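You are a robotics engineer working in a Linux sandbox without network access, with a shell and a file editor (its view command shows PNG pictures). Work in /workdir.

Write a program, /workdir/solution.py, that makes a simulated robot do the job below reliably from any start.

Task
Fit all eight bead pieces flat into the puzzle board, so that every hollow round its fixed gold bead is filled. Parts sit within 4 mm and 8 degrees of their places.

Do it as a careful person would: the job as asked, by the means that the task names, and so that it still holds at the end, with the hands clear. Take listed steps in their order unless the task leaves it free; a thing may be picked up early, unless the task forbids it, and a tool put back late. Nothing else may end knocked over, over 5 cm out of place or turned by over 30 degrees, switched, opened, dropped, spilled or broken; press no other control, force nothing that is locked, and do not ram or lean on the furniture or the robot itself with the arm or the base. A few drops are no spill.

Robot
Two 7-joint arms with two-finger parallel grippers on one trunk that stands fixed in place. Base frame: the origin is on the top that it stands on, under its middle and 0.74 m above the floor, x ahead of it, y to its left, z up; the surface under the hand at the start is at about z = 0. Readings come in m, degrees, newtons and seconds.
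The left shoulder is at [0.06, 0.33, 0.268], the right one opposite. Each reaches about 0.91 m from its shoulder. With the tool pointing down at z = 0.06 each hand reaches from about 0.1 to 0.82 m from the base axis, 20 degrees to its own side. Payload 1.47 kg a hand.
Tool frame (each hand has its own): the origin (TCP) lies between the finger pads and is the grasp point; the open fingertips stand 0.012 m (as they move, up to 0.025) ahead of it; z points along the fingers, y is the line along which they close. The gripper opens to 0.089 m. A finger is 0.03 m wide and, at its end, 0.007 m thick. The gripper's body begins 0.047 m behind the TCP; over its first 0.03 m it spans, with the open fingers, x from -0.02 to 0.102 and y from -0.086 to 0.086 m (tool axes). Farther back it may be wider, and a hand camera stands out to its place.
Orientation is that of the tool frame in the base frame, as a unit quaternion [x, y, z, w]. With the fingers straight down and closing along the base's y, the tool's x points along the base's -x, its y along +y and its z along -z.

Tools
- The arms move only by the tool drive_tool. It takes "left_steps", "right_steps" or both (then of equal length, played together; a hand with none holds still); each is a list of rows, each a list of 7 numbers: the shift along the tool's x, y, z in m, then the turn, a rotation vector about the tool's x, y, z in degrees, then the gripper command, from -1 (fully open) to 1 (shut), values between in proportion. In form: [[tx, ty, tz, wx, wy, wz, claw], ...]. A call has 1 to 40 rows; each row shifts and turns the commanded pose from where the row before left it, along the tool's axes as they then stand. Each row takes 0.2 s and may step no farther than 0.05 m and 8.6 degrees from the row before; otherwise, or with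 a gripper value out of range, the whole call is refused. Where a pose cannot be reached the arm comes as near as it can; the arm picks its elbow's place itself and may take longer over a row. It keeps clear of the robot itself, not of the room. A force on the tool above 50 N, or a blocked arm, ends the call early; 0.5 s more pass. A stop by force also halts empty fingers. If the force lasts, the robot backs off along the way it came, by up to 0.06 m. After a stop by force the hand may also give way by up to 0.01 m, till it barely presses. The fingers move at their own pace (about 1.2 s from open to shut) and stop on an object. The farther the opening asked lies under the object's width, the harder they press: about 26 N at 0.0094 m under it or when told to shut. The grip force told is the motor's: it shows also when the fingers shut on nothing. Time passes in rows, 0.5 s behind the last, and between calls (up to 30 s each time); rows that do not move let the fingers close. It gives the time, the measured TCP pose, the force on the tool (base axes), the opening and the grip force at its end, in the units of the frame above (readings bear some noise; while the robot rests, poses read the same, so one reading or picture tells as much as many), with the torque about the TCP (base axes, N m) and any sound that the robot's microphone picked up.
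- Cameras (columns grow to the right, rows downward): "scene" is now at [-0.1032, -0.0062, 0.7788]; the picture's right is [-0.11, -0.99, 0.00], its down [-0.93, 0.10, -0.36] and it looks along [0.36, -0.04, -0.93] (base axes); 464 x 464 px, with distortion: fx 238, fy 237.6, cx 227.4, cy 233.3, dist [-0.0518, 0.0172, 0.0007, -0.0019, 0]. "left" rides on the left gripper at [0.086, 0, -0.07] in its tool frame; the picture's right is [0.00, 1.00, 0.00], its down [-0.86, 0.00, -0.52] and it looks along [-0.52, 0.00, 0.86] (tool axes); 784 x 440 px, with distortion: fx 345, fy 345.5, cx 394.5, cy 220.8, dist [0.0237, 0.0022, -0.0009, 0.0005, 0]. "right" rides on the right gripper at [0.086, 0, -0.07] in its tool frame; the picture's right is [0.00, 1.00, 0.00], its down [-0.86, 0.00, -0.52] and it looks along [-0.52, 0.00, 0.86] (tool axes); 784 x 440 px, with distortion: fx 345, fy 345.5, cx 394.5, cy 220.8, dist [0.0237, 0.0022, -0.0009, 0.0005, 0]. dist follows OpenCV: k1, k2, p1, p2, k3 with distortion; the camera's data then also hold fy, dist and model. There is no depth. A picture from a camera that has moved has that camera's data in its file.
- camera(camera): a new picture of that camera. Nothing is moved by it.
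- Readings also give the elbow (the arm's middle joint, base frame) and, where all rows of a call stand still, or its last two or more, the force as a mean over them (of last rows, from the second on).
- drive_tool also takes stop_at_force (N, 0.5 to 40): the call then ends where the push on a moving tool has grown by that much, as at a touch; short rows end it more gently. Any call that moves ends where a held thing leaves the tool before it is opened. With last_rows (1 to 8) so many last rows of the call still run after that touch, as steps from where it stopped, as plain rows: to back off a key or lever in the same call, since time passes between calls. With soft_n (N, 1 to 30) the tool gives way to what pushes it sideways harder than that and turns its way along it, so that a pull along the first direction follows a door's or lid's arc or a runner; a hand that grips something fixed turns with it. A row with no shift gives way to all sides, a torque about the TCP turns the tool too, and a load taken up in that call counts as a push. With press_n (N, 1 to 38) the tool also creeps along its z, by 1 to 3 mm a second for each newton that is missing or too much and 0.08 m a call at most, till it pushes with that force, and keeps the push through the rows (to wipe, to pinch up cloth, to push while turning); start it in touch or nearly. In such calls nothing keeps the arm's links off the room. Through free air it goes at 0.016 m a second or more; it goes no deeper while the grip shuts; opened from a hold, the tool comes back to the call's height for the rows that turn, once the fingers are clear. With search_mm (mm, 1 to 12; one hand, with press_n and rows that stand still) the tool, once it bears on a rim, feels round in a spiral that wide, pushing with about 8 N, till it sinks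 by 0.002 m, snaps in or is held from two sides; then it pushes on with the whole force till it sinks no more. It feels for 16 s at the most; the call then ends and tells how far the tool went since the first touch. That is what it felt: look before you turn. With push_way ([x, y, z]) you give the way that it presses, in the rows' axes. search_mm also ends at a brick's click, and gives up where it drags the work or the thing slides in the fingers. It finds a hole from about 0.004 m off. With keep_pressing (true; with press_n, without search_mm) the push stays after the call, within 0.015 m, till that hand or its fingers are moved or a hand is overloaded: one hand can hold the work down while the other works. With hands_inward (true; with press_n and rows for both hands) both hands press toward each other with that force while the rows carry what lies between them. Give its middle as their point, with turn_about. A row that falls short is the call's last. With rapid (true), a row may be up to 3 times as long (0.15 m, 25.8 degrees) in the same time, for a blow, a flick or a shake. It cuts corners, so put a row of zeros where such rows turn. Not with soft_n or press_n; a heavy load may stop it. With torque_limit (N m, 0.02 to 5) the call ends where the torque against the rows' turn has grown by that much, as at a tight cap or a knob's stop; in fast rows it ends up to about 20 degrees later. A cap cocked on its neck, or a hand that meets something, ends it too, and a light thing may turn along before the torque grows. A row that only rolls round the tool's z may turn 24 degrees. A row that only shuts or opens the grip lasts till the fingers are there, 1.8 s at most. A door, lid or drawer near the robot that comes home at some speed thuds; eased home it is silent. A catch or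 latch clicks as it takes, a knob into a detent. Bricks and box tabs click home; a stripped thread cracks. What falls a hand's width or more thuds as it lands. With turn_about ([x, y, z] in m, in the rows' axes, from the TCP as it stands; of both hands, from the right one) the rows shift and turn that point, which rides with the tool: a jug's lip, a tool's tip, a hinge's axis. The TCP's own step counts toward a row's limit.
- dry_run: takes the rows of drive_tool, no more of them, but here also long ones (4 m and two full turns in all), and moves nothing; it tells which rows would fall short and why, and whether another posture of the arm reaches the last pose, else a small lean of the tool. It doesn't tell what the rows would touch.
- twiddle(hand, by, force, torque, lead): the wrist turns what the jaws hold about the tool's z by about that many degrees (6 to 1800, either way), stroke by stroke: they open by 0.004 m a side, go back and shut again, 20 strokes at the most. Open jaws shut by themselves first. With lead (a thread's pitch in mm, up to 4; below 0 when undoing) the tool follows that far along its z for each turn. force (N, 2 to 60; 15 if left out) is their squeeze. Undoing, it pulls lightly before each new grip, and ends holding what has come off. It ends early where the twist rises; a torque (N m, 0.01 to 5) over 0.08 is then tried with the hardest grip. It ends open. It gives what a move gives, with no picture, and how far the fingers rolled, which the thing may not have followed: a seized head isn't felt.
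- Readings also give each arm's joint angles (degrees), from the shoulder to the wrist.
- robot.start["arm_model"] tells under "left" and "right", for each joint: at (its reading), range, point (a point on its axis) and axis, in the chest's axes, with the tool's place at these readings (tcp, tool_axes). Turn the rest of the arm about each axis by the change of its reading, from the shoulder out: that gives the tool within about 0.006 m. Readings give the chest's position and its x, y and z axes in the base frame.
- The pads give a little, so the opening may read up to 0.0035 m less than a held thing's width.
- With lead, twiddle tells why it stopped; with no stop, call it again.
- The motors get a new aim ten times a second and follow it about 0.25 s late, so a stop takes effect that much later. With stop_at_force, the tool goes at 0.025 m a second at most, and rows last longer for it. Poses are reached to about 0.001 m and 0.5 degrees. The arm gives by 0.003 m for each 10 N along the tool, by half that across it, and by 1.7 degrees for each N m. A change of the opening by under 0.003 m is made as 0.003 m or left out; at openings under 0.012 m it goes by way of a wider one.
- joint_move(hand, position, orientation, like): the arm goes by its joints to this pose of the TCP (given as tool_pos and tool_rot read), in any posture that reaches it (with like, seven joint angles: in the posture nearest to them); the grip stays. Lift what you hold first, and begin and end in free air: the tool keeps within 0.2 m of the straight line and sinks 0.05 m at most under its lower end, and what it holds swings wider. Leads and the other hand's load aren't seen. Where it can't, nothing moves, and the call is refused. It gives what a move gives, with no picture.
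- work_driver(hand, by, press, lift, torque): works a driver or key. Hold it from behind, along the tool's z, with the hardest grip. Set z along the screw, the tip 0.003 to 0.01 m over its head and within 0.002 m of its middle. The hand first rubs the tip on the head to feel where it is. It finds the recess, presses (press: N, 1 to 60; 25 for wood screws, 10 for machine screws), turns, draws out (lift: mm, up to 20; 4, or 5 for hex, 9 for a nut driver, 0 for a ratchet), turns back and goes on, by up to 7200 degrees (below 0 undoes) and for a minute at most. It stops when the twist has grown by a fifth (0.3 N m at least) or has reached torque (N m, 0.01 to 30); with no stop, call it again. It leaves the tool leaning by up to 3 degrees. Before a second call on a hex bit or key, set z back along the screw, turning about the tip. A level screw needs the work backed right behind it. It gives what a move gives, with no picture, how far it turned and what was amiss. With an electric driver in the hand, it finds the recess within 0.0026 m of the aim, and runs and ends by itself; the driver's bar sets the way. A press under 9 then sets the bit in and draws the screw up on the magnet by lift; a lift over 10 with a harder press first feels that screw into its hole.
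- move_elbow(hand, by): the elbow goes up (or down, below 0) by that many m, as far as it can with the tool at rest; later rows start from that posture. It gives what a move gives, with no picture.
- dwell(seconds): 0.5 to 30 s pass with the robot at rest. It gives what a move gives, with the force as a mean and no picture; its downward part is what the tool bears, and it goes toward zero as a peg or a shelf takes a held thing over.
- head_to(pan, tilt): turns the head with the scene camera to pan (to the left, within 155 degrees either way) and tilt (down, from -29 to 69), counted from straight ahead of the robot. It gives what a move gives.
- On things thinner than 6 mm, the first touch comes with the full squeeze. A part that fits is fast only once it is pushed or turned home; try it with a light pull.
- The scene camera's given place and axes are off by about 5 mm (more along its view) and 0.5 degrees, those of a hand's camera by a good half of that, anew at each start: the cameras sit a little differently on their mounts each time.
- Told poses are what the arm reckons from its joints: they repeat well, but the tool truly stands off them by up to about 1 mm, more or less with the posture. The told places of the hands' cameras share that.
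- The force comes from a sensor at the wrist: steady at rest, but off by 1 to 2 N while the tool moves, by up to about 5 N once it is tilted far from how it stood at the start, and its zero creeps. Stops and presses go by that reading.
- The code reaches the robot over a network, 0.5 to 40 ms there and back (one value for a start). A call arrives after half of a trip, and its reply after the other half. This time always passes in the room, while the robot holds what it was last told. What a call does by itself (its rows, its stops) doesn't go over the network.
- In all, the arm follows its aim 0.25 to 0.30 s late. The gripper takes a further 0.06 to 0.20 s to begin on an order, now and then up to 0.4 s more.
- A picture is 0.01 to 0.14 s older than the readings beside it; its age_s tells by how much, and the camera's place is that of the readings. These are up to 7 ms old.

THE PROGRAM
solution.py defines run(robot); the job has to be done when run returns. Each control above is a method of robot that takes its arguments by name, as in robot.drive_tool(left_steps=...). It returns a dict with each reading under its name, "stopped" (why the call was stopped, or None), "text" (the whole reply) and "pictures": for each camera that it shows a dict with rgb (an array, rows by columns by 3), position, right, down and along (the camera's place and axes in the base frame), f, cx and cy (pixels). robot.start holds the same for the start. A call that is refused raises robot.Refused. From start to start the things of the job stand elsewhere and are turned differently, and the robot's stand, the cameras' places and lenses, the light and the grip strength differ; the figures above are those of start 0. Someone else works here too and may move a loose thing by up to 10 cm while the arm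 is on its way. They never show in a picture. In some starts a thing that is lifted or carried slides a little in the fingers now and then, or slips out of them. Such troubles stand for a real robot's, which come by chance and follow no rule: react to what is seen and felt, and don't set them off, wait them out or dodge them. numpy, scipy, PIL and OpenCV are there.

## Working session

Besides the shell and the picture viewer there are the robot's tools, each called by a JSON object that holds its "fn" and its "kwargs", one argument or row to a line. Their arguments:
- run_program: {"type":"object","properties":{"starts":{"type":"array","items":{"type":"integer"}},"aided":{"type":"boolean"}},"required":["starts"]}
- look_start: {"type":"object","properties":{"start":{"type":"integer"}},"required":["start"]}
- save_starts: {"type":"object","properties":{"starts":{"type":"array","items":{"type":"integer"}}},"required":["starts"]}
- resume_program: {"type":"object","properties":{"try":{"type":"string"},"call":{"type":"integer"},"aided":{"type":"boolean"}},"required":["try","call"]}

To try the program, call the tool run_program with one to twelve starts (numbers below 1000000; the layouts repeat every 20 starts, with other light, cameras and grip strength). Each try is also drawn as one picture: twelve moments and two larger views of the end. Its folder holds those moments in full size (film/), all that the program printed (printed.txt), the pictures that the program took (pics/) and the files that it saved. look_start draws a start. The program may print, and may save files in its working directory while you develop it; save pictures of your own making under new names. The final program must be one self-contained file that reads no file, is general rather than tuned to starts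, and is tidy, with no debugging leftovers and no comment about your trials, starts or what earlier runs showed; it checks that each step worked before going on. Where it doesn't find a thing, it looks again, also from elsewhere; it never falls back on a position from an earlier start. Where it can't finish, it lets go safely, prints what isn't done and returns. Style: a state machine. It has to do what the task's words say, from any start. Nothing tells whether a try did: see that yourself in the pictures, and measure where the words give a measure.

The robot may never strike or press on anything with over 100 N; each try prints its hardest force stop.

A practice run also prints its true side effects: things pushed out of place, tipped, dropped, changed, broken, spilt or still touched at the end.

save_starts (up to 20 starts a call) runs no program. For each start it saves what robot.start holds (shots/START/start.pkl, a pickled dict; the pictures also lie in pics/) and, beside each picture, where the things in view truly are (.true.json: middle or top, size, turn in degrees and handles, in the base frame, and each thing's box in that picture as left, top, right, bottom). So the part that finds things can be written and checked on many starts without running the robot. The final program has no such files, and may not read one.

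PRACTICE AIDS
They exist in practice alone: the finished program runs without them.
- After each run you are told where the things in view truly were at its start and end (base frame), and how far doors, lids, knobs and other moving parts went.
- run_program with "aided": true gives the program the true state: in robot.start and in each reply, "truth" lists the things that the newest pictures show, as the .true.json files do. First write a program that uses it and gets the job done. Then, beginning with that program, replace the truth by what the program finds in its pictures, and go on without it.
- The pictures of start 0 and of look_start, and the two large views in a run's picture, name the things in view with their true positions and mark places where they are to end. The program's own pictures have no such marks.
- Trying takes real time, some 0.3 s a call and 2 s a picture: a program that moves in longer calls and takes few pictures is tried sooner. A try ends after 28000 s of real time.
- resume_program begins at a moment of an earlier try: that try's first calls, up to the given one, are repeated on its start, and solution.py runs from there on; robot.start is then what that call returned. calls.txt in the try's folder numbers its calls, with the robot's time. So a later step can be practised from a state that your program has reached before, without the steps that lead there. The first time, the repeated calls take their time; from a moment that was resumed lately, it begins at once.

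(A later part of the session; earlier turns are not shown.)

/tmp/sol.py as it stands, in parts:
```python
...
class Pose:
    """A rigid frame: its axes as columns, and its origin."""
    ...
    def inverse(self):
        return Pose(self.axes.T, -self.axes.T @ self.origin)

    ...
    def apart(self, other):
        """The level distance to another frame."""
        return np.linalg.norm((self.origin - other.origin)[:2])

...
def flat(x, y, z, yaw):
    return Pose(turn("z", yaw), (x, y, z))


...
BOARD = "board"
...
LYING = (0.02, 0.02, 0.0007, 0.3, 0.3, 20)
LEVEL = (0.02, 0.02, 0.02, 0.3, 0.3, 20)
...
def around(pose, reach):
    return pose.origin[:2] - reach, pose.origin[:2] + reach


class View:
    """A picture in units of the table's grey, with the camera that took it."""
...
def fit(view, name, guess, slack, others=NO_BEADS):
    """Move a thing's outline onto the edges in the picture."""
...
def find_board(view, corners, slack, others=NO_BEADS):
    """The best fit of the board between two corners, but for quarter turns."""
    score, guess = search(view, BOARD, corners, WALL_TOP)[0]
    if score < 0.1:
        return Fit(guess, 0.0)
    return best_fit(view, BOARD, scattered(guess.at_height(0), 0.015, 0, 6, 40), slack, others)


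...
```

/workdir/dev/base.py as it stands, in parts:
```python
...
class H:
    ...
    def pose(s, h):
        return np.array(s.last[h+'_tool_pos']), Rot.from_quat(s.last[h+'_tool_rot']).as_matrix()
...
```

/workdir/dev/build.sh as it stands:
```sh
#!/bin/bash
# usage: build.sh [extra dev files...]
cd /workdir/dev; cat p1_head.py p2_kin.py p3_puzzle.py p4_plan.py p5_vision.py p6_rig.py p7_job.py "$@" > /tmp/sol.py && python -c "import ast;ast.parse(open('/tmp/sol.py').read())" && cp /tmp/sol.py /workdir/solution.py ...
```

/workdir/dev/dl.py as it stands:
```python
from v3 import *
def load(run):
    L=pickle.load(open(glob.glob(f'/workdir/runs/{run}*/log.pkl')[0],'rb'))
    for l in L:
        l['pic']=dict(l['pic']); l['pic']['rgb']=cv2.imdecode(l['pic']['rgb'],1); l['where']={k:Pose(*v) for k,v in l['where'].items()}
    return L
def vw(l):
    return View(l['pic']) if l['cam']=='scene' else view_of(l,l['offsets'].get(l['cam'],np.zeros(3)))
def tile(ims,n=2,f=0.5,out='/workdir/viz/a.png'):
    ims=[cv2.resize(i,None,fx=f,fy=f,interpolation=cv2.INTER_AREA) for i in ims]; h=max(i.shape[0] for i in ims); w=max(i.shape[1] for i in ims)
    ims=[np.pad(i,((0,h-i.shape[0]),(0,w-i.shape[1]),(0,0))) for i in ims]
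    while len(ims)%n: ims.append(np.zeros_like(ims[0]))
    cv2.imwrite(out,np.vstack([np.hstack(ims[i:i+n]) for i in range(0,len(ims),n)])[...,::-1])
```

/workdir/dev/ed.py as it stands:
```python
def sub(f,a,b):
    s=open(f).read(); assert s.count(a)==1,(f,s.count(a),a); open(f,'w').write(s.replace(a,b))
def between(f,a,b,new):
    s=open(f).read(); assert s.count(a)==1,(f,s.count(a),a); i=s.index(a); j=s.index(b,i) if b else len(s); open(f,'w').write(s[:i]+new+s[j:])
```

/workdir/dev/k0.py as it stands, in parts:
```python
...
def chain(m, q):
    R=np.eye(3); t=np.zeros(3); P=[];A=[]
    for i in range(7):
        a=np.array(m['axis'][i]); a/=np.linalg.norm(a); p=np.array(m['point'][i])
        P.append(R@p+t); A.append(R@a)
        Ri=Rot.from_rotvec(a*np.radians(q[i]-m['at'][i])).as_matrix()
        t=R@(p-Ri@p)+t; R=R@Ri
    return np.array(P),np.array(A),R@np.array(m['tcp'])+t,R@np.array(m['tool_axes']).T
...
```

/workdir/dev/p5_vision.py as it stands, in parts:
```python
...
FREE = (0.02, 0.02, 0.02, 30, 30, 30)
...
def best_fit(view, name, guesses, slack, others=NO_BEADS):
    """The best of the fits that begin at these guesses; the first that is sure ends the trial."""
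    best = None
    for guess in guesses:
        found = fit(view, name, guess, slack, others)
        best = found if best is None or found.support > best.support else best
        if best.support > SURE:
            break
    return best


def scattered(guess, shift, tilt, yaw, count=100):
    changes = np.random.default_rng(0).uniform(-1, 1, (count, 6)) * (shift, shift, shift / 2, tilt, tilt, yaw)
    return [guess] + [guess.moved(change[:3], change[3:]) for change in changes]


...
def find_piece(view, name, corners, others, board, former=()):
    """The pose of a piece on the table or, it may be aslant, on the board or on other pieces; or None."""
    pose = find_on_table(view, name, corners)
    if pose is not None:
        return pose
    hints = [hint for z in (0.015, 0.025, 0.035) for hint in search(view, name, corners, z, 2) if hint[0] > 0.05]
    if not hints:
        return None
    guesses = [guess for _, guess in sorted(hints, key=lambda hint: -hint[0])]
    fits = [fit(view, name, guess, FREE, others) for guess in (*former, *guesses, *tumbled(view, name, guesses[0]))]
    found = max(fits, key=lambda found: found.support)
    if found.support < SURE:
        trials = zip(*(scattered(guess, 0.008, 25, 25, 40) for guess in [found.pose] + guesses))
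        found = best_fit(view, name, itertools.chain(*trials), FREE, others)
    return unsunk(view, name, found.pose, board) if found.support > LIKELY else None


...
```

```bash
cd /workdir/dev; printf '\n\n' >> p4_plan.py; printf '\n\n' >> p6_rig.py; python - <<'E'
from ed import *
sub('p5_vision.py','''"""The best of the fits that begin at these guesses; the first that is sure ends the trial."""''','''"""The best of the fits that begin at these guesses, or the first that is sure."""''')
sub('p5_vision.py','''        trials = zip(*(scattered(guess, 0.008, 25, 25, 40) for guess in [found.pose] + guesses))
        found = best_fit(view, name, itertools.chain(*trials), FREE, others)''','''        rounds = zip(*(scattered(guess, 0.008, 25, 25, 40) for guess in [found.pose] + guesses))
        found = best_fit(view, name, itertools.chain(*rounds), FREE, others)''')
E
./build.sh; cp p*_*.py old/v18/; cp ../solution.py old/v18/solution.py; md5sum ../solution.py; tail -5 ../solution.py
```

```text
1607 /workdir/solution.py
9da0cd928633e6020a4bc9aadd4f7bd5  ../solution.py
            print("Done: all eight pieces are seated in the board.")


def run(robot):
    Job(robot).run()
```

{"fn": "run_program", "kwargs": {
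  "starts": [600,602,605,607,610,611,612,613,614,618],
  "aided": false
}}

```text
start 600: the program ran to its end; ended at 390 s after 266 calls; force stops 0; side effects: none; picture: runs/026_start600/film.png
truly, at the start (base frame, m): puzzle board middle [0.135, -0.174, 0.015], turned -157.0 degrees; bead puzzle piece middle [0.245, -0.416, 0.01], turned -2.0 degrees; bead puzzle piece middle [0.386, 0.332, 0.01], turned 166.0 degrees; bead puzzle piece middle [0.323, -0.132, 0.01], turned -47.0 degrees; bead puzzle piece middle [0.197, 0.021, 0.01], turned 33.0 degrees; bead puzzle piece middle [0.409, 0.012, 0.01], turned -97.0 degrees; bead puzzle piece middle [0.349, -0.267, 0.01], turned 5.0 degrees; bead puzzle piece middle [0.171, -0.355, 0.01], turned -84.0 degrees; bead puzzle piece middle [0.195, 0.261, 0.01], turned -148.0 degrees
truly, at the end (base frame, m): puzzle board middle [0.134, -0.174, 0.015], turned -157.0 degrees; bead puzzle piece middle [0.175, -0.19, 0.02], turned -157.0 degrees; bead puzzle piece middle [0.122, -0.224, 0.02], turned -157.0 degrees; bead puzzle piece middle [0.166, -0.172, 0.02], turned -157.0 degrees; bead puzzle piece middle [0.11, -0.196, 0.02], turned -157.0 degrees; bead puzzle piece middle [0.121, -0.168, 0.02], turned 23.0 degrees; bead puzzle piece middle [0.156, -0.121, 0.02], turned -158.0 degrees; bead puzzle piece middle [0.127, -0.132, 0.02], turned -158.0 degrees; bead puzzle piece middle [0.08, -0.153, 0.02], turned -158.0 degrees
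Done: all eight pieces are seated in the board.

start 602: the program ran to its end; ended at 293 s after 232 calls; force stops 0; side effects: none; picture: runs/026_start602/film.png
truly, at the start (base frame, m): puzzle board middle [0.192, -0.127, 0.015], turned 63.0 degrees; bead puzzle piece middle [0.234, 0.166, 0.01], turned -167.0 degrees; bead puzzle piece middle [0.525, 0.159, 0.01], turned 157.0 degrees; bead puzzle piece middle [0.173, -0.293, 0.01], turned -122.0 degrees; bead puzzle piece middle [0.352, 0.307, 0.01], turned 165.0 degrees; bead puzzle piece middle [0.341, 0.051, 0.01], turned 159.0 degrees; bead puzzle piece middle [0.429, -0.013, 0.01], turned 82.0 degrees; bead puzzle piece middle [0.573, -0.17, 0.01], turned -158.0 degrees; bead puzzle piece middle [0.393, 0.183, 0.01], turned -78.0 degrees; stock box middle [0.695, 0.536, 0.075], turned -92.0 degrees; stock box middle [0.695, 0.54, 0.025], turned -85.0 degrees
truly, at the end (base frame, m): puzzle board middle [0.195, -0.129, 0.015], turned 63.0 degrees; bead puzzle piece middle [0.154, -0.143, 0.02], turned 64.0 degrees; bead puzzle piece middle [0.172, -0.083, 0.02], turned 64.0 degrees; bead puzzle piece middle [0.173, -0.152, 0.02], turned 64.0 degrees; bead puzzle piece middle [0.2, -0.097, 0.02], turned 64.0 degrees; bead puzzle piece middle [0.21, -0.124, 0.02], turned 154.0 degrees; bead puzzle piece middle [0.214, -0.184, 0.02], turned 64.0 degrees; bead puzzle piece middle [0.227, -0.157, 0.02], turned -117.0 degrees; bead puzzle piece middle [0.25, -0.11, 0.02], turned -27.0 degrees
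Done: all eight pieces are seated in the board.

start 605: the program ran to its end; ended at 285 s after 213 calls; force stops 0; side effects: none; picture: runs/026_start605/film.png
truly, at the start (base frame, m): puzzle board middle [0.32, -0.098, 0.015], turned 8.0 degrees; bead puzzle piece middle [0.468, 0.184, 0.01], turned 94.0 degrees; bead puzzle piece middle [0.278, -0.242, 0.01], turned -163.0 degrees; bead puzzle piece middle [0.267, 0.108, 0.01], turned 147.0 degrees; bead puzzle piece middle [0.522, -0.204, 0.01], turned 151.0 degrees; bead puzzle piece middle [0.295, 0.28, 0.01], turned 131.0 degrees; bead puzzle piece middle [0.16, 0.038, 0.01], turned -5.0 degrees; bead puzzle piece middle [0.161, -0.233, 0.01], turned -88.0 degrees
truly, at the end (base frame, m): puzzle board middle [0.321, -0.098, 0.015], turned 8.0 degrees; bead puzzle piece middle [0.286, -0.072, 0.02], turned 8.0 degrees; bead puzzle piece middle [0.346, -0.054, 0.02], turned 9.0 degrees; bead puzzle piece middle [0.288, -0.092, 0.02], turned 8.0 degrees; bead puzzle piece middle [0.35, -0.084, 0.02], turned 8.0 degrees; bead puzzle piece middle [0.331, -0.107, 0.02], turned -172.0 degrees; bead puzzle piece middle [0.286, -0.144, 0.02], turned 9.0 degrees; bead puzzle piece middle [0.316, -0.14, 0.02], turned 8.0 degrees; bead puzzle piece middle [0.367, -0.133, 0.02], turned -82.0 degrees
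Done: all eight pieces are seated in the board.

start 607: the program ran to its end; ended at 296 s after 227 calls; force stops 0; side effects: none; picture: runs/026_start607/film.png
truly, at the start (base frame, m): puzzle board middle [0.273, 0.134, 0.015], turned -66.0 degrees; bead puzzle piece middle [0.167, -0.202, 0.01], turned 150.0 degrees; bead puzzle piece middle [0.435, 0.207, 0.01], turned -1.0 degrees; bead puzzle piece middle [0.301, -0.117, 0.01], turned -68.0 degrees; bead puzzle piece middle [0.459, 0.043, 0.01], turned -147.0 degrees; bead puzzle piece middle [0.594, 0.177, 0.01], turned 28.0 degrees; bead puzzle piece middle [0.506, -0.179, 0.01], turned -128.0 degrees; bead puzzle piece middle [0.328, -0.252, 0.01], turned 118.0 degrees; bead puzzle piece middle [0.215, 0.361, 0.01], turned 21.0 degrees; stock box middle [0.695, 0.536, 0.075], turned -92.0 degrees
truly, at the end (base frame, m): puzzle board middle [0.273, 0.134, 0.015], turned -66.0 degrees; bead puzzle piece middle [0.289, 0.175, 0.02], turned -65.0 degrees; bead puzzle piece middle [0.324, 0.124, 0.02], turned -65.0 degrees; bead puzzle piece middle [0.27, 0.167, 0.02], turned -65.0 degrees; bead puzzle piece middle [0.295, 0.11, 0.02], turned -66.0 degrees; bead puzzle piece middle [0.268, 0.12, 0.02], turned -67.0 degrees; bead puzzle piece middle [0.219, 0.154, 0.02], turned -65.0 degrees; bead puzzle piece middle [0.232, 0.127, 0.02], turned 115.0 degrees; bead puzzle piece middle [0.253, 0.08, 0.02], turned 24.0 degrees
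Done: all eight pieces are seated in the board.

start 610: the program ran to its end; ended at 251 s after 202 calls; force stops 0; side effects: none; picture: runs/026_start610/film.png
truly, at the start (base frame, m): puzzle board middle [0.276, -0.024, 0.015], turned -88.0 degrees; bead puzzle piece middle [0.127, -0.095, 0.01], turned 68.0 degrees; bead puzzle piece middle [0.342, 0.289, 0.01], turned -116.0 degrees; bead puzzle piece middle [0.315, 0.144, 0.01], turned -52.0 degrees; bead puzzle piece middle [0.171, 0.216, 0.01], turned -149.0 degrees; bead puzzle piece middle [0.475, -0.005, 0.01], turned 112.0 degrees; bead puzzle piece middle [0.317, -0.249, 0.01], turned 125.0 degrees; bead puzzle piece middle [0.422, 0.171, 0.01], turned 12.0 degrees; stock box middle [0.645, 0.486, 0.075], turned -92.0 degrees; stock box middle [0.645, 0.49, 0.025], turned -85.0 degrees; stock jar middle [0.648, -0.45, 0.055], turned 130.0 degrees
truly, at the end (base frame, m): puzzle board middle [0.276, -0.024, 0.015], turned -88.0 degrees; bead puzzle piece middle [0.305, 0.008, 0.02], turned -88.0 degrees; bead puzzle piece middle [0.318, -0.053, 0.02], turned -88.0 degrees; bead puzzle piece middle [0.285, 0.008, 0.02], turned -88.0 degrees; bead puzzle piece middle [0.287, -0.054, 0.02], turned -88.0 degrees; bead puzzle piece middle [0.265, -0.034, 0.02], turned -179.0 degrees; bead puzzle piece middle [0.233, 0.016, 0.02], turned -88.0 degrees; bead puzzle piece middle [0.234, -0.015, 0.02], turned -88.0 degrees; bead puzzle piece middle [0.236, -0.066, 0.02], turned 2.0 degrees
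Done: all eight pieces are seated in the board.

start 611: the program ran to its end; ended at 274 s after 212 calls; force stops 0; side effects: none; picture: runs/026_start611/film.png
truly, at the start (base frame, m): puzzle board middle [0.334, 0.022, 0.015], turned -178.0 degrees; bead puzzle piece middle [0.122, 0.114, 0.01], turned -4.0 degrees; bead puzzle piece middle [0.42, 0.304, 0.01], turned 42.0 degrees; bead puzzle piece middle [0.325, -0.125, 0.01], turned -82.0 degrees; bead puzzle piece middle [0.191, 0.282, 0.01], turned -62.0 degrees; bead puzzle piece middle [0.355, 0.189, 0.01], turned -145.0 degrees; bead puzzle piece middle [0.285, -0.275, 0.01], turned 65.0 degrees; bead puzzle piece middle [0.475, 0.134, 0.01], turned -107.0 degrees; bead puzzle piece middle [0.212, -0.042, 0.01], turned 54.0 degrees
truly, at the end (base frame, m): puzzle board middle [0.335, 0.022, 0.015], turned -178.0 degrees; bead puzzle piece middle [0.366, -0.008, 0.02], turned -177.0 degrees; bead puzzle piece middle [0.306, -0.02, 0.02], turned -177.0 degrees; bead puzzle piece middle [0.366, 0.013, 0.02], turned -178.0 degrees; bead puzzle piece middle [0.304, 0.011, 0.02], turned -179.0 degrees; bead puzzle piece middle [0.324, 0.032, 0.02], turned 2.0 degrees; bead puzzle piece middle [0.374, 0.064, 0.02], turned -177.0 degrees; bead puzzle piece middle [0.344, 0.064, 0.02], turned -177.0 degrees; bead puzzle piece middle [0.292, 0.062, 0.02], turned 1.0 degrees
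Done: all eight pieces are seated in the board.

start 612: the program ran to its end; ended at 301 s after 237 calls; force stops 0; side effects: none; picture: runs/026_start612/film.png
truly, at the start (base frame, m): puzzle board middle [0.405, 0.048, 0.015], turned -80.0 degrees; bead puzzle piece middle [0.105, 0.081, 0.01], turned -50.0 degrees; bead puzzle piece middle [0.196, -0.019, 0.01], turned 52.0 degrees; bead puzzle piece middle [0.267, -0.187, 0.01], turned -15.0 degrees; bead puzzle piece middle [0.243, 0.078, 0.01], turned -176.0 degrees; bead puzzle piece middle [0.287, 0.216, 0.01], turned 57.0 degrees; bead puzzle piece middle [0.054, -0.126, 0.01], turned 156.0 degrees; bead puzzle piece middle [0.354, -0.226, 0.01], turned -81.0 degrees; bead puzzle piece middle [0.088, 0.224, 0.01], turned -137.0 degrees; stock box middle [0.595, 0.486, 0.075], turned -92.0 degrees; stock box middle [0.595, 0.49, 0.025], turned -85.0 degrees
truly, at the end (base frame, m): puzzle board middle [0.405, 0.048, 0.015], turned -80.0 degrees; bead puzzle piece middle [0.429, 0.084, 0.02], turned -79.0 degrees; bead puzzle piece middle [0.451, 0.025, 0.02], turned -79.0 degrees; bead puzzle piece middle [0.409, 0.08, 0.02], turned -80.0 degrees; bead puzzle piece middle [0.421, 0.02, 0.02], turned -81.0 degrees; bead puzzle piece middle [0.396, 0.036, 0.02], turned 11.0 degrees; bead puzzle piece middle [0.357, 0.08, 0.02], turned -80.0 degrees; bead puzzle piece middle [0.362, 0.05, 0.02], turned -79.0 degrees; bead puzzle piece middle [0.372, 0.0, 0.02], turned -170.0 degrees
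Done: all eight pieces are seated in the board.

start 613: the program ran to its end; ended at 284 s after 219 calls; force stops 0; side effects: none; picture: runs/026_start613/film.png
truly, at the start (base frame, m): puzzle board middle [0.296, 0.048, 0.015], turned -3.0 degrees; bead puzzle piece middle [0.536, 0.151, 0.01], turned 68.0 degrees; bead puzzle piece middle [0.278, -0.141, 0.01], turned 121.0 degrees; bead puzzle piece middle [0.395, 0.356, 0.01], turned 12.0 degrees; bead puzzle piece middle [0.43, 0.176, 0.01], turned -47.0 degrees; bead puzzle piece middle [0.173, -0.281, 0.01], turned 170.0 degrees; bead puzzle piece middle [0.411, -0.073, 0.01], turned -54.0 degrees; bead puzzle piece middle [0.249, 0.202, 0.01], turned -6.0 degrees; bead puzzle piece middle [0.567, -0.153, 0.01], turned 171.0 degrees
truly, at the end (base frame, m): puzzle board middle [0.296, 0.048, 0.015], turned -3.0 degrees; bead puzzle piece middle [0.267, 0.08, 0.02], turned -2.0 degrees; bead puzzle piece middle [0.329, 0.088, 0.02], turned -1.0 degrees; bead puzzle piece middle [0.266, 0.06, 0.02], turned -2.0 degrees; bead puzzle piece middle [0.328, 0.057, 0.02], turned -3.0 degrees; bead puzzle piece middle [0.306, 0.038, 0.02], turned 176.0 degrees; bead puzzle piece middle [0.254, 0.009, 0.02], turned -2.0 degrees; bead puzzle piece middle [0.284, 0.007, 0.02], turned 177.0 degrees; bead puzzle piece middle [0.336, 0.005, 0.02], turned 176.0 degrees
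Done: all eight pieces are seated in the board.

start 614: the program ran to its end; ended at 304 s after 235 calls; force stops 0; side effects: none; picture: runs/026_start614/film.png
truly, at the start (base frame, m): puzzle board middle [0.237, -0.07, 0.015], turned 79.0 degrees; bead puzzle piece middle [0.19, 0.084, 0.01], turned -68.0 degrees; bead puzzle piece middle [0.16, -0.252, 0.01], turned 85.0 degrees; bead puzzle piece middle [0.292, 0.169, 0.01], turned 32.0 degrees; bead puzzle piece middle [0.46, -0.164, 0.01], turned 131.0 degrees; bead puzzle piece middle [0.071, -0.149, 0.01], turned -156.0 degrees; bead puzzle piece middle [0.003, 0.224, 0.01], turned -129.0 degrees; bead puzzle piece middle [0.102, -0.012, 0.01], turned -171.0 degrees; bead puzzle piece middle [0.295, -0.203, 0.01], turned 77.0 degrees
truly, at the end (base frame, m): puzzle board middle [0.237, -0.07, 0.015], turned 79.0 degrees; bead puzzle piece middle [0.202, -0.094, 0.02], turned 79.0 degrees; bead puzzle piece middle [0.204, -0.032, 0.02], turned 80.0 degrees; bead puzzle piece middle [0.221, -0.099, 0.02], turned 79.0 degrees; bead puzzle piece middle [0.233, -0.038, 0.02], turned 80.0 degrees; bead puzzle piece middle [0.249, -0.063, 0.02], turned -101.0 degrees; bead puzzle piece middle [0.27, -0.118, 0.02], turned 79.0 degrees; bead puzzle piece middle [0.276, -0.088, 0.02], turned -101.0 degrees; bead puzzle piece middle [0.286, -0.037, 0.02], turned 78.0 degrees
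Done: all eight pieces are seated in the board.

start 618: the program ran to its end; ended at 240 s after 204 calls; force stops 0; side effects: none; picture: runs/026_start618/film.png
truly, at the start (base frame, m): puzzle board middle [0.315, 0.034, 0.015], turned 153.0 degrees; bead puzzle piece middle [0.113, 0.214, 0.01], turned 60.0 degrees; bead puzzle piece middle [0.297, -0.218, 0.01], turned -115.0 degrees; bead puzzle piece middle [0.537, 0.175, 0.01], turned -145.0 degrees; bead puzzle piece middle [0.471, -0.124, 0.01], turned 153.0 degrees; bead puzzle piece middle [0.515, -0.259, 0.01], turned -22.0 degrees; bead puzzle piece middle [0.407, 0.199, 0.01], turned -154.0 degrees; bead puzzle piece middle [0.288, 0.359, 0.01], turned -163.0 degrees; bead puzzle piece middle [0.527, 0.084, 0.01], turned 55.0 degrees
truly, at the end (base frame, m): puzzle board middle [0.315, 0.034, 0.015], turned 153.0 degrees; bead puzzle piece middle [0.329, -0.007, 0.02], turned 153.0 degrees; bead puzzle piece middle [0.269, 0.011, 0.02], turned 153.0 degrees; bead puzzle piece middle [0.338, 0.011, 0.02], turned 153.0 degrees; bead puzzle piece middle [0.283, 0.039, 0.02], turned 153.0 degrees; bead puzzle piece middle [0.31, 0.048, 0.02], turned -27.0 degrees; bead puzzle piece middle [0.37, 0.052, 0.02], turned 153.0 degrees; bead puzzle piece middle [0.343, 0.067, 0.02], turned 152.0 degrees; bead puzzle piece middle [0.297, 0.09, 0.02], turned 63.0 degrees
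Done: all eight pieces are seated in the board.
```

```bash
cd /workdir; ls runs/026_start602 runs/026_start602/film; ls runs/026_start602/pics | head -5;  ls runs/026_start602/pics | wc -l; cat runs/026_start602/printed.txt | cut -c1-300
```

```text
runs/026_start602:
calls.txt
film
film.png
pics
printed.txt
solution.py

runs/026_start602/film:
00_0s.png
01_21s.png
02_39s.png
03_61s.png
04_80s.png
05_98s.png
06_117s.png
07_143s.png
08_170s.png
09_215s.png
10_256s.png
11_293s.png
000_left.json
000_left.png
000_right.json
000_right.png
000_scene.json
134
Done: all eight pieces are seated in the board.
```

View /workdir/runs/026_start602/film.png

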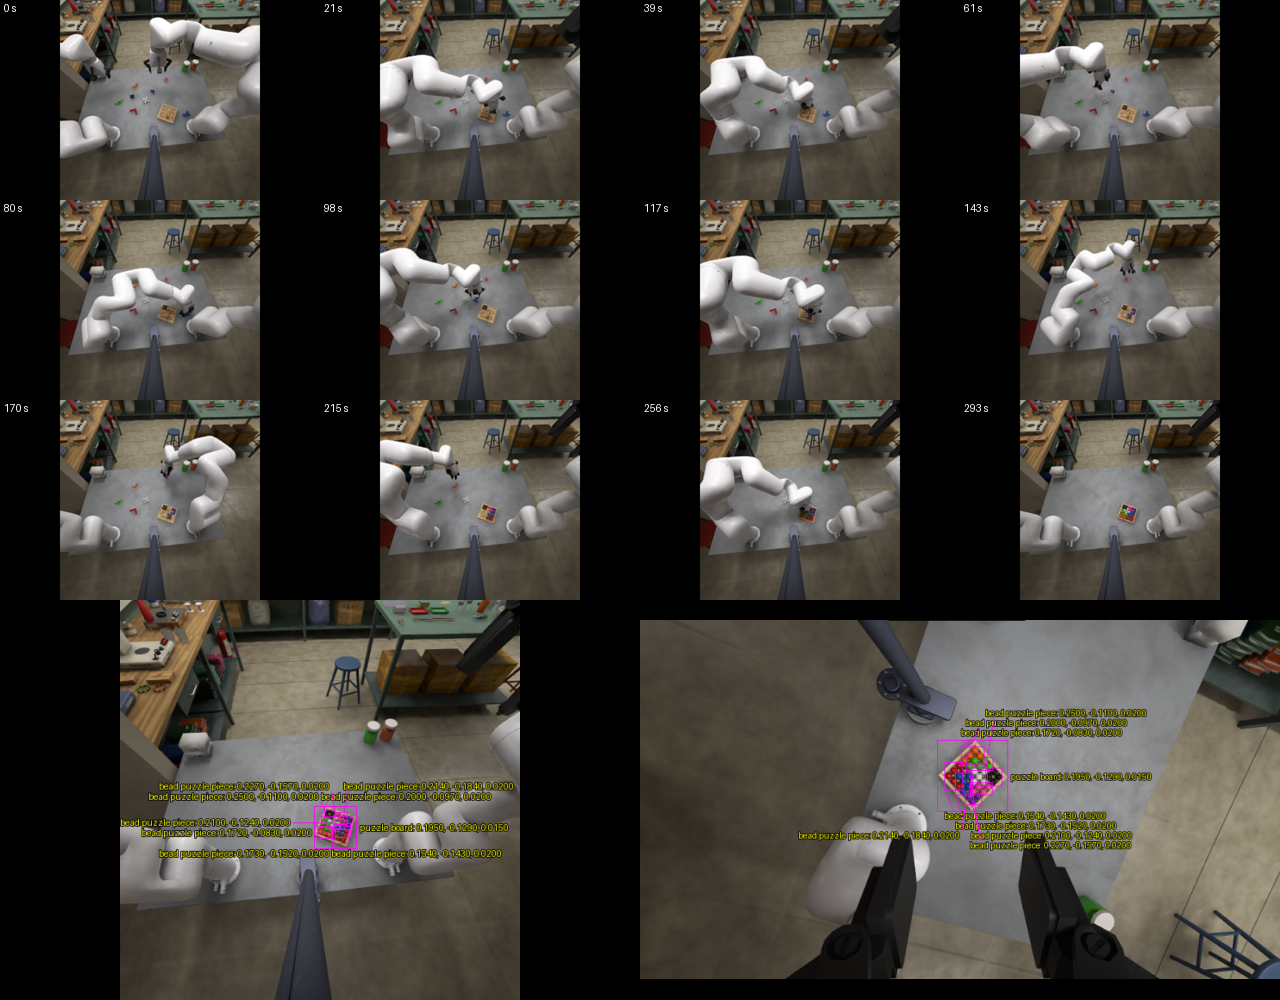

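```bash
cd /workdir/dev; cat ../runs/026_start602/pics/005_left.json 2>/dev/null | head -c 700; ls ../runs/026_start602/pics | grep png | tr '\n' ' '; grep camera ../runs/026_start602/calls.txt | cut -d' ' -f1,2 | tr '\n' ','
```

```text
000_left.png 000_right.png 000_scene.png 003_scene.png 006_left.png 009_left.png 011_left.png 013_left.png 017_left.png 021_left.png 028_left.png 030_left.png 033_left.png 039_left.png 048_left.png 053_left.png 057_left.png 061_left.png 068_left.png 071_left.png 079_left.png 082_left.png 089_left.png 091_left.png 094_left.png 099_left.png 104_left.png 107_left.png 114_left.png 116_left.png 119_left.png 124_left.png 129_left.png 134_right.png 136_right.png 138_right.png 142_right.png 145_right.png 152_right.png 154_right.png 156_right.png 162_right.png 168_left.png 171_left.png 177_left.png 180_left.png 182_left.png 187_left.png 192_left.png 195_left.png 201_left.png 204_left.png 206_left.png 211_left.png 216_left.png 219_left.png 225_left.png 227_left.png 230_left.png 235_left.png 239_left.png 242_left.png 249_left.png 251_left.png 253_left.png 259_left.png 263_left.png 3 4.8,6 9.7,8 12.3,10 14.9,12 17.1,15 23.4,18 26.4,24 34.0,26 36.8,28 38.8,33 44.0,40 56.1,44 65.5,47 69.8,50 73.1,56 80.7,58 85.3,64 97.8,67 98.9,73 106.6,75 108.3,77 110.2,82 115.7,86 119.7,89 120.8,95 127.9,97 130.3,99 132.1,104 137.4,108 143.9,112 151.6,114 154.4,116 157.2,119 160.9,122 162.0,128 169.6,130 172.6,132 174.4,137 180.5,142 191.1,145 192.2,151 199.6,153 203.8,155 205.2,160 210.9,164 216.6,167 217.7,173 224.8,175 228.4,177 230.2,182 235.6,186 241.5,189 242.6,195 250.2,197 254.0,199 255.8,204 261.1,208 267.2,211 268.2,217 275.9,219 277.9,221 279.2,226 284.4,230 288.2,
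```

```bash
cd /workdir/dev; cat ../runs/026_start602/pics/006_left.json; cat > t5.py <<'E'
from b1 import *
d='/workdir/runs/026_start602/pics/'; F=sorted(glob.glob(d+'*_left.png'))[1:]
def pic(f):
    p=json.load(open(f[:-3]+'json')); p['rgb']=cv2.imread(f)[...,::-1].copy(); return p
dn=np.array([-0.86,0,-0.52]); dn/=np.linalg.norm(dn); M=Pose(np.transpose([(0,1,0),dn,np.cross((0,1,0),dn)]),(0.086,0,-0.07))
def tool(p): return Pose(np.transpose([p[a] for a in('right','down','along')]),p['position'])@M.inverse()
B=flat(0.192,-0.127,0,63); A=[];b=[]
for f in F[:3]:
    p=pic(f); T=tool(p); r=find_board(View(p,(0,0,0),T,0.0888),around(B,0.1),LEVEL); A.append(np.c_[np.eye(3,2),-T.axes]); b.append(r.pose.origin-B.origin)
off=np.linalg.lstsq(np.vstack(A),np.concatenate(b),rcond=None)[0][2:]; print(off)
for f in F:
    p=pic(f); T=tool(p)
    if T.apart(B)<0.07:
        r=fit(View(p,T.axes@off,T,0.045),BOARD,B,LYING); print(f[-12:-9],'z%.3f'%T.origin[2],'s%.2f'%r.support,((r.pose.origin-B.origin)[:2]*1e3).round(1),end=' | ')
E
python t5.py
```

```text
{"position": [0.0969, -0.1691, 0.2], "right": [-0.52, 0.8542, -0.0028], "down": [0.7311, 0.4466, 0.5158], "along": [0.4418, 0.2661, -0.8568], "f": 345.0, "cx": 394.5, "cy": 220.8, "fy": 345.5, "dist": [0.0237, 0.0022, -0.0009, 0.0005, 0], "model": "radial", "age_s": 0.031}[ 0.0012 -0.0005 -0.0016]
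006 z0.130 s0.94 [-0.8  0.1] | 009 z0.129 s0.94 [-0.6 -0.8] | 011 z0.130 s0.94 [-1.1 -0. ] | 013 z0.130 s0.94 [-0.6 -0.7] | 030 z0.080 s0.85 [-2.  0.] | 033 z0.052 s0.82 [-2.3  0.5] | 039 z0.085 s0.94 [-1.8  0.1] | 091 z0.080 s0.59 [-0.7 -0.4] | 094 z0.052 s0.78 [-0.7 -0.6] | 099 z0.085 s0.85 [-0.9 -1. ] | 116 z0.082 s0.90 [-1.9 -0.2] | 119 z0.054 s0.87 [-2.5  0.1] | 124 z0.085 s0.93 [-1.9 -0.5] | 180 z0.079 s0.84 [-0.8 -0.4] | 182 z0.061 s0.85 [-0.7 -0.3] | 187 z0.086 s0.88 [ 2.5 -2. ] | 204 z0.081 s0.48 [ 1.8 -2.9] | 206 z0.055 s0.54 [ 2.3 -2.6] | 211 z0.085 s0.81 [ 2.  -2.9] | 227 z0.078 s0.75 [ 1.9 -2.4] | 230 z0.052 s0.89 [ 2.1 -2.2] | 235 z0.085 s0.94 [ 2.2 -2.6] | 251 z0.079 s0.85 [ 2.2 -2.8] | 253 z0.059 s0.93 [ 2.3 -2.4] | 259 z0.085 s0.93 [ 2.3 -2.9] | 263 z0.130 s0.94 [ 1.7 -2.3] | 
```

```bash
cd /workdir/dev; python - <<'E'
import cv2,glob,numpy as np
d='/workdir/runs/026_start602/pics/'
cv2.imwrite('/workdir/viz/a.png',np.hstack([cv2.imread(d+f'{k}_left.png') for k in (182,187)]))
ims=[]
for r in sorted(glob.glob('/workdir/runs/026_start*')):
    f=sorted(glob.glob(r+'/pics/*.png'))[-1]; im=cv2.imread(f)[0:400,192:592]; im=np.uint8(255*(im/255.)**0.8); cv2.putText(im,r[-3:],(5,25),0,0.8,(0,255,255),2); ims.append(cv2.resize(im,(320,320),interpolation=cv2.INTER_AREA))
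cv2.imwrite('/workdir/viz/b.png',np.vstack([np.hstack(ims[:5]),np.hstack(ims[5:])]))
E
```

```text
(no output)
```

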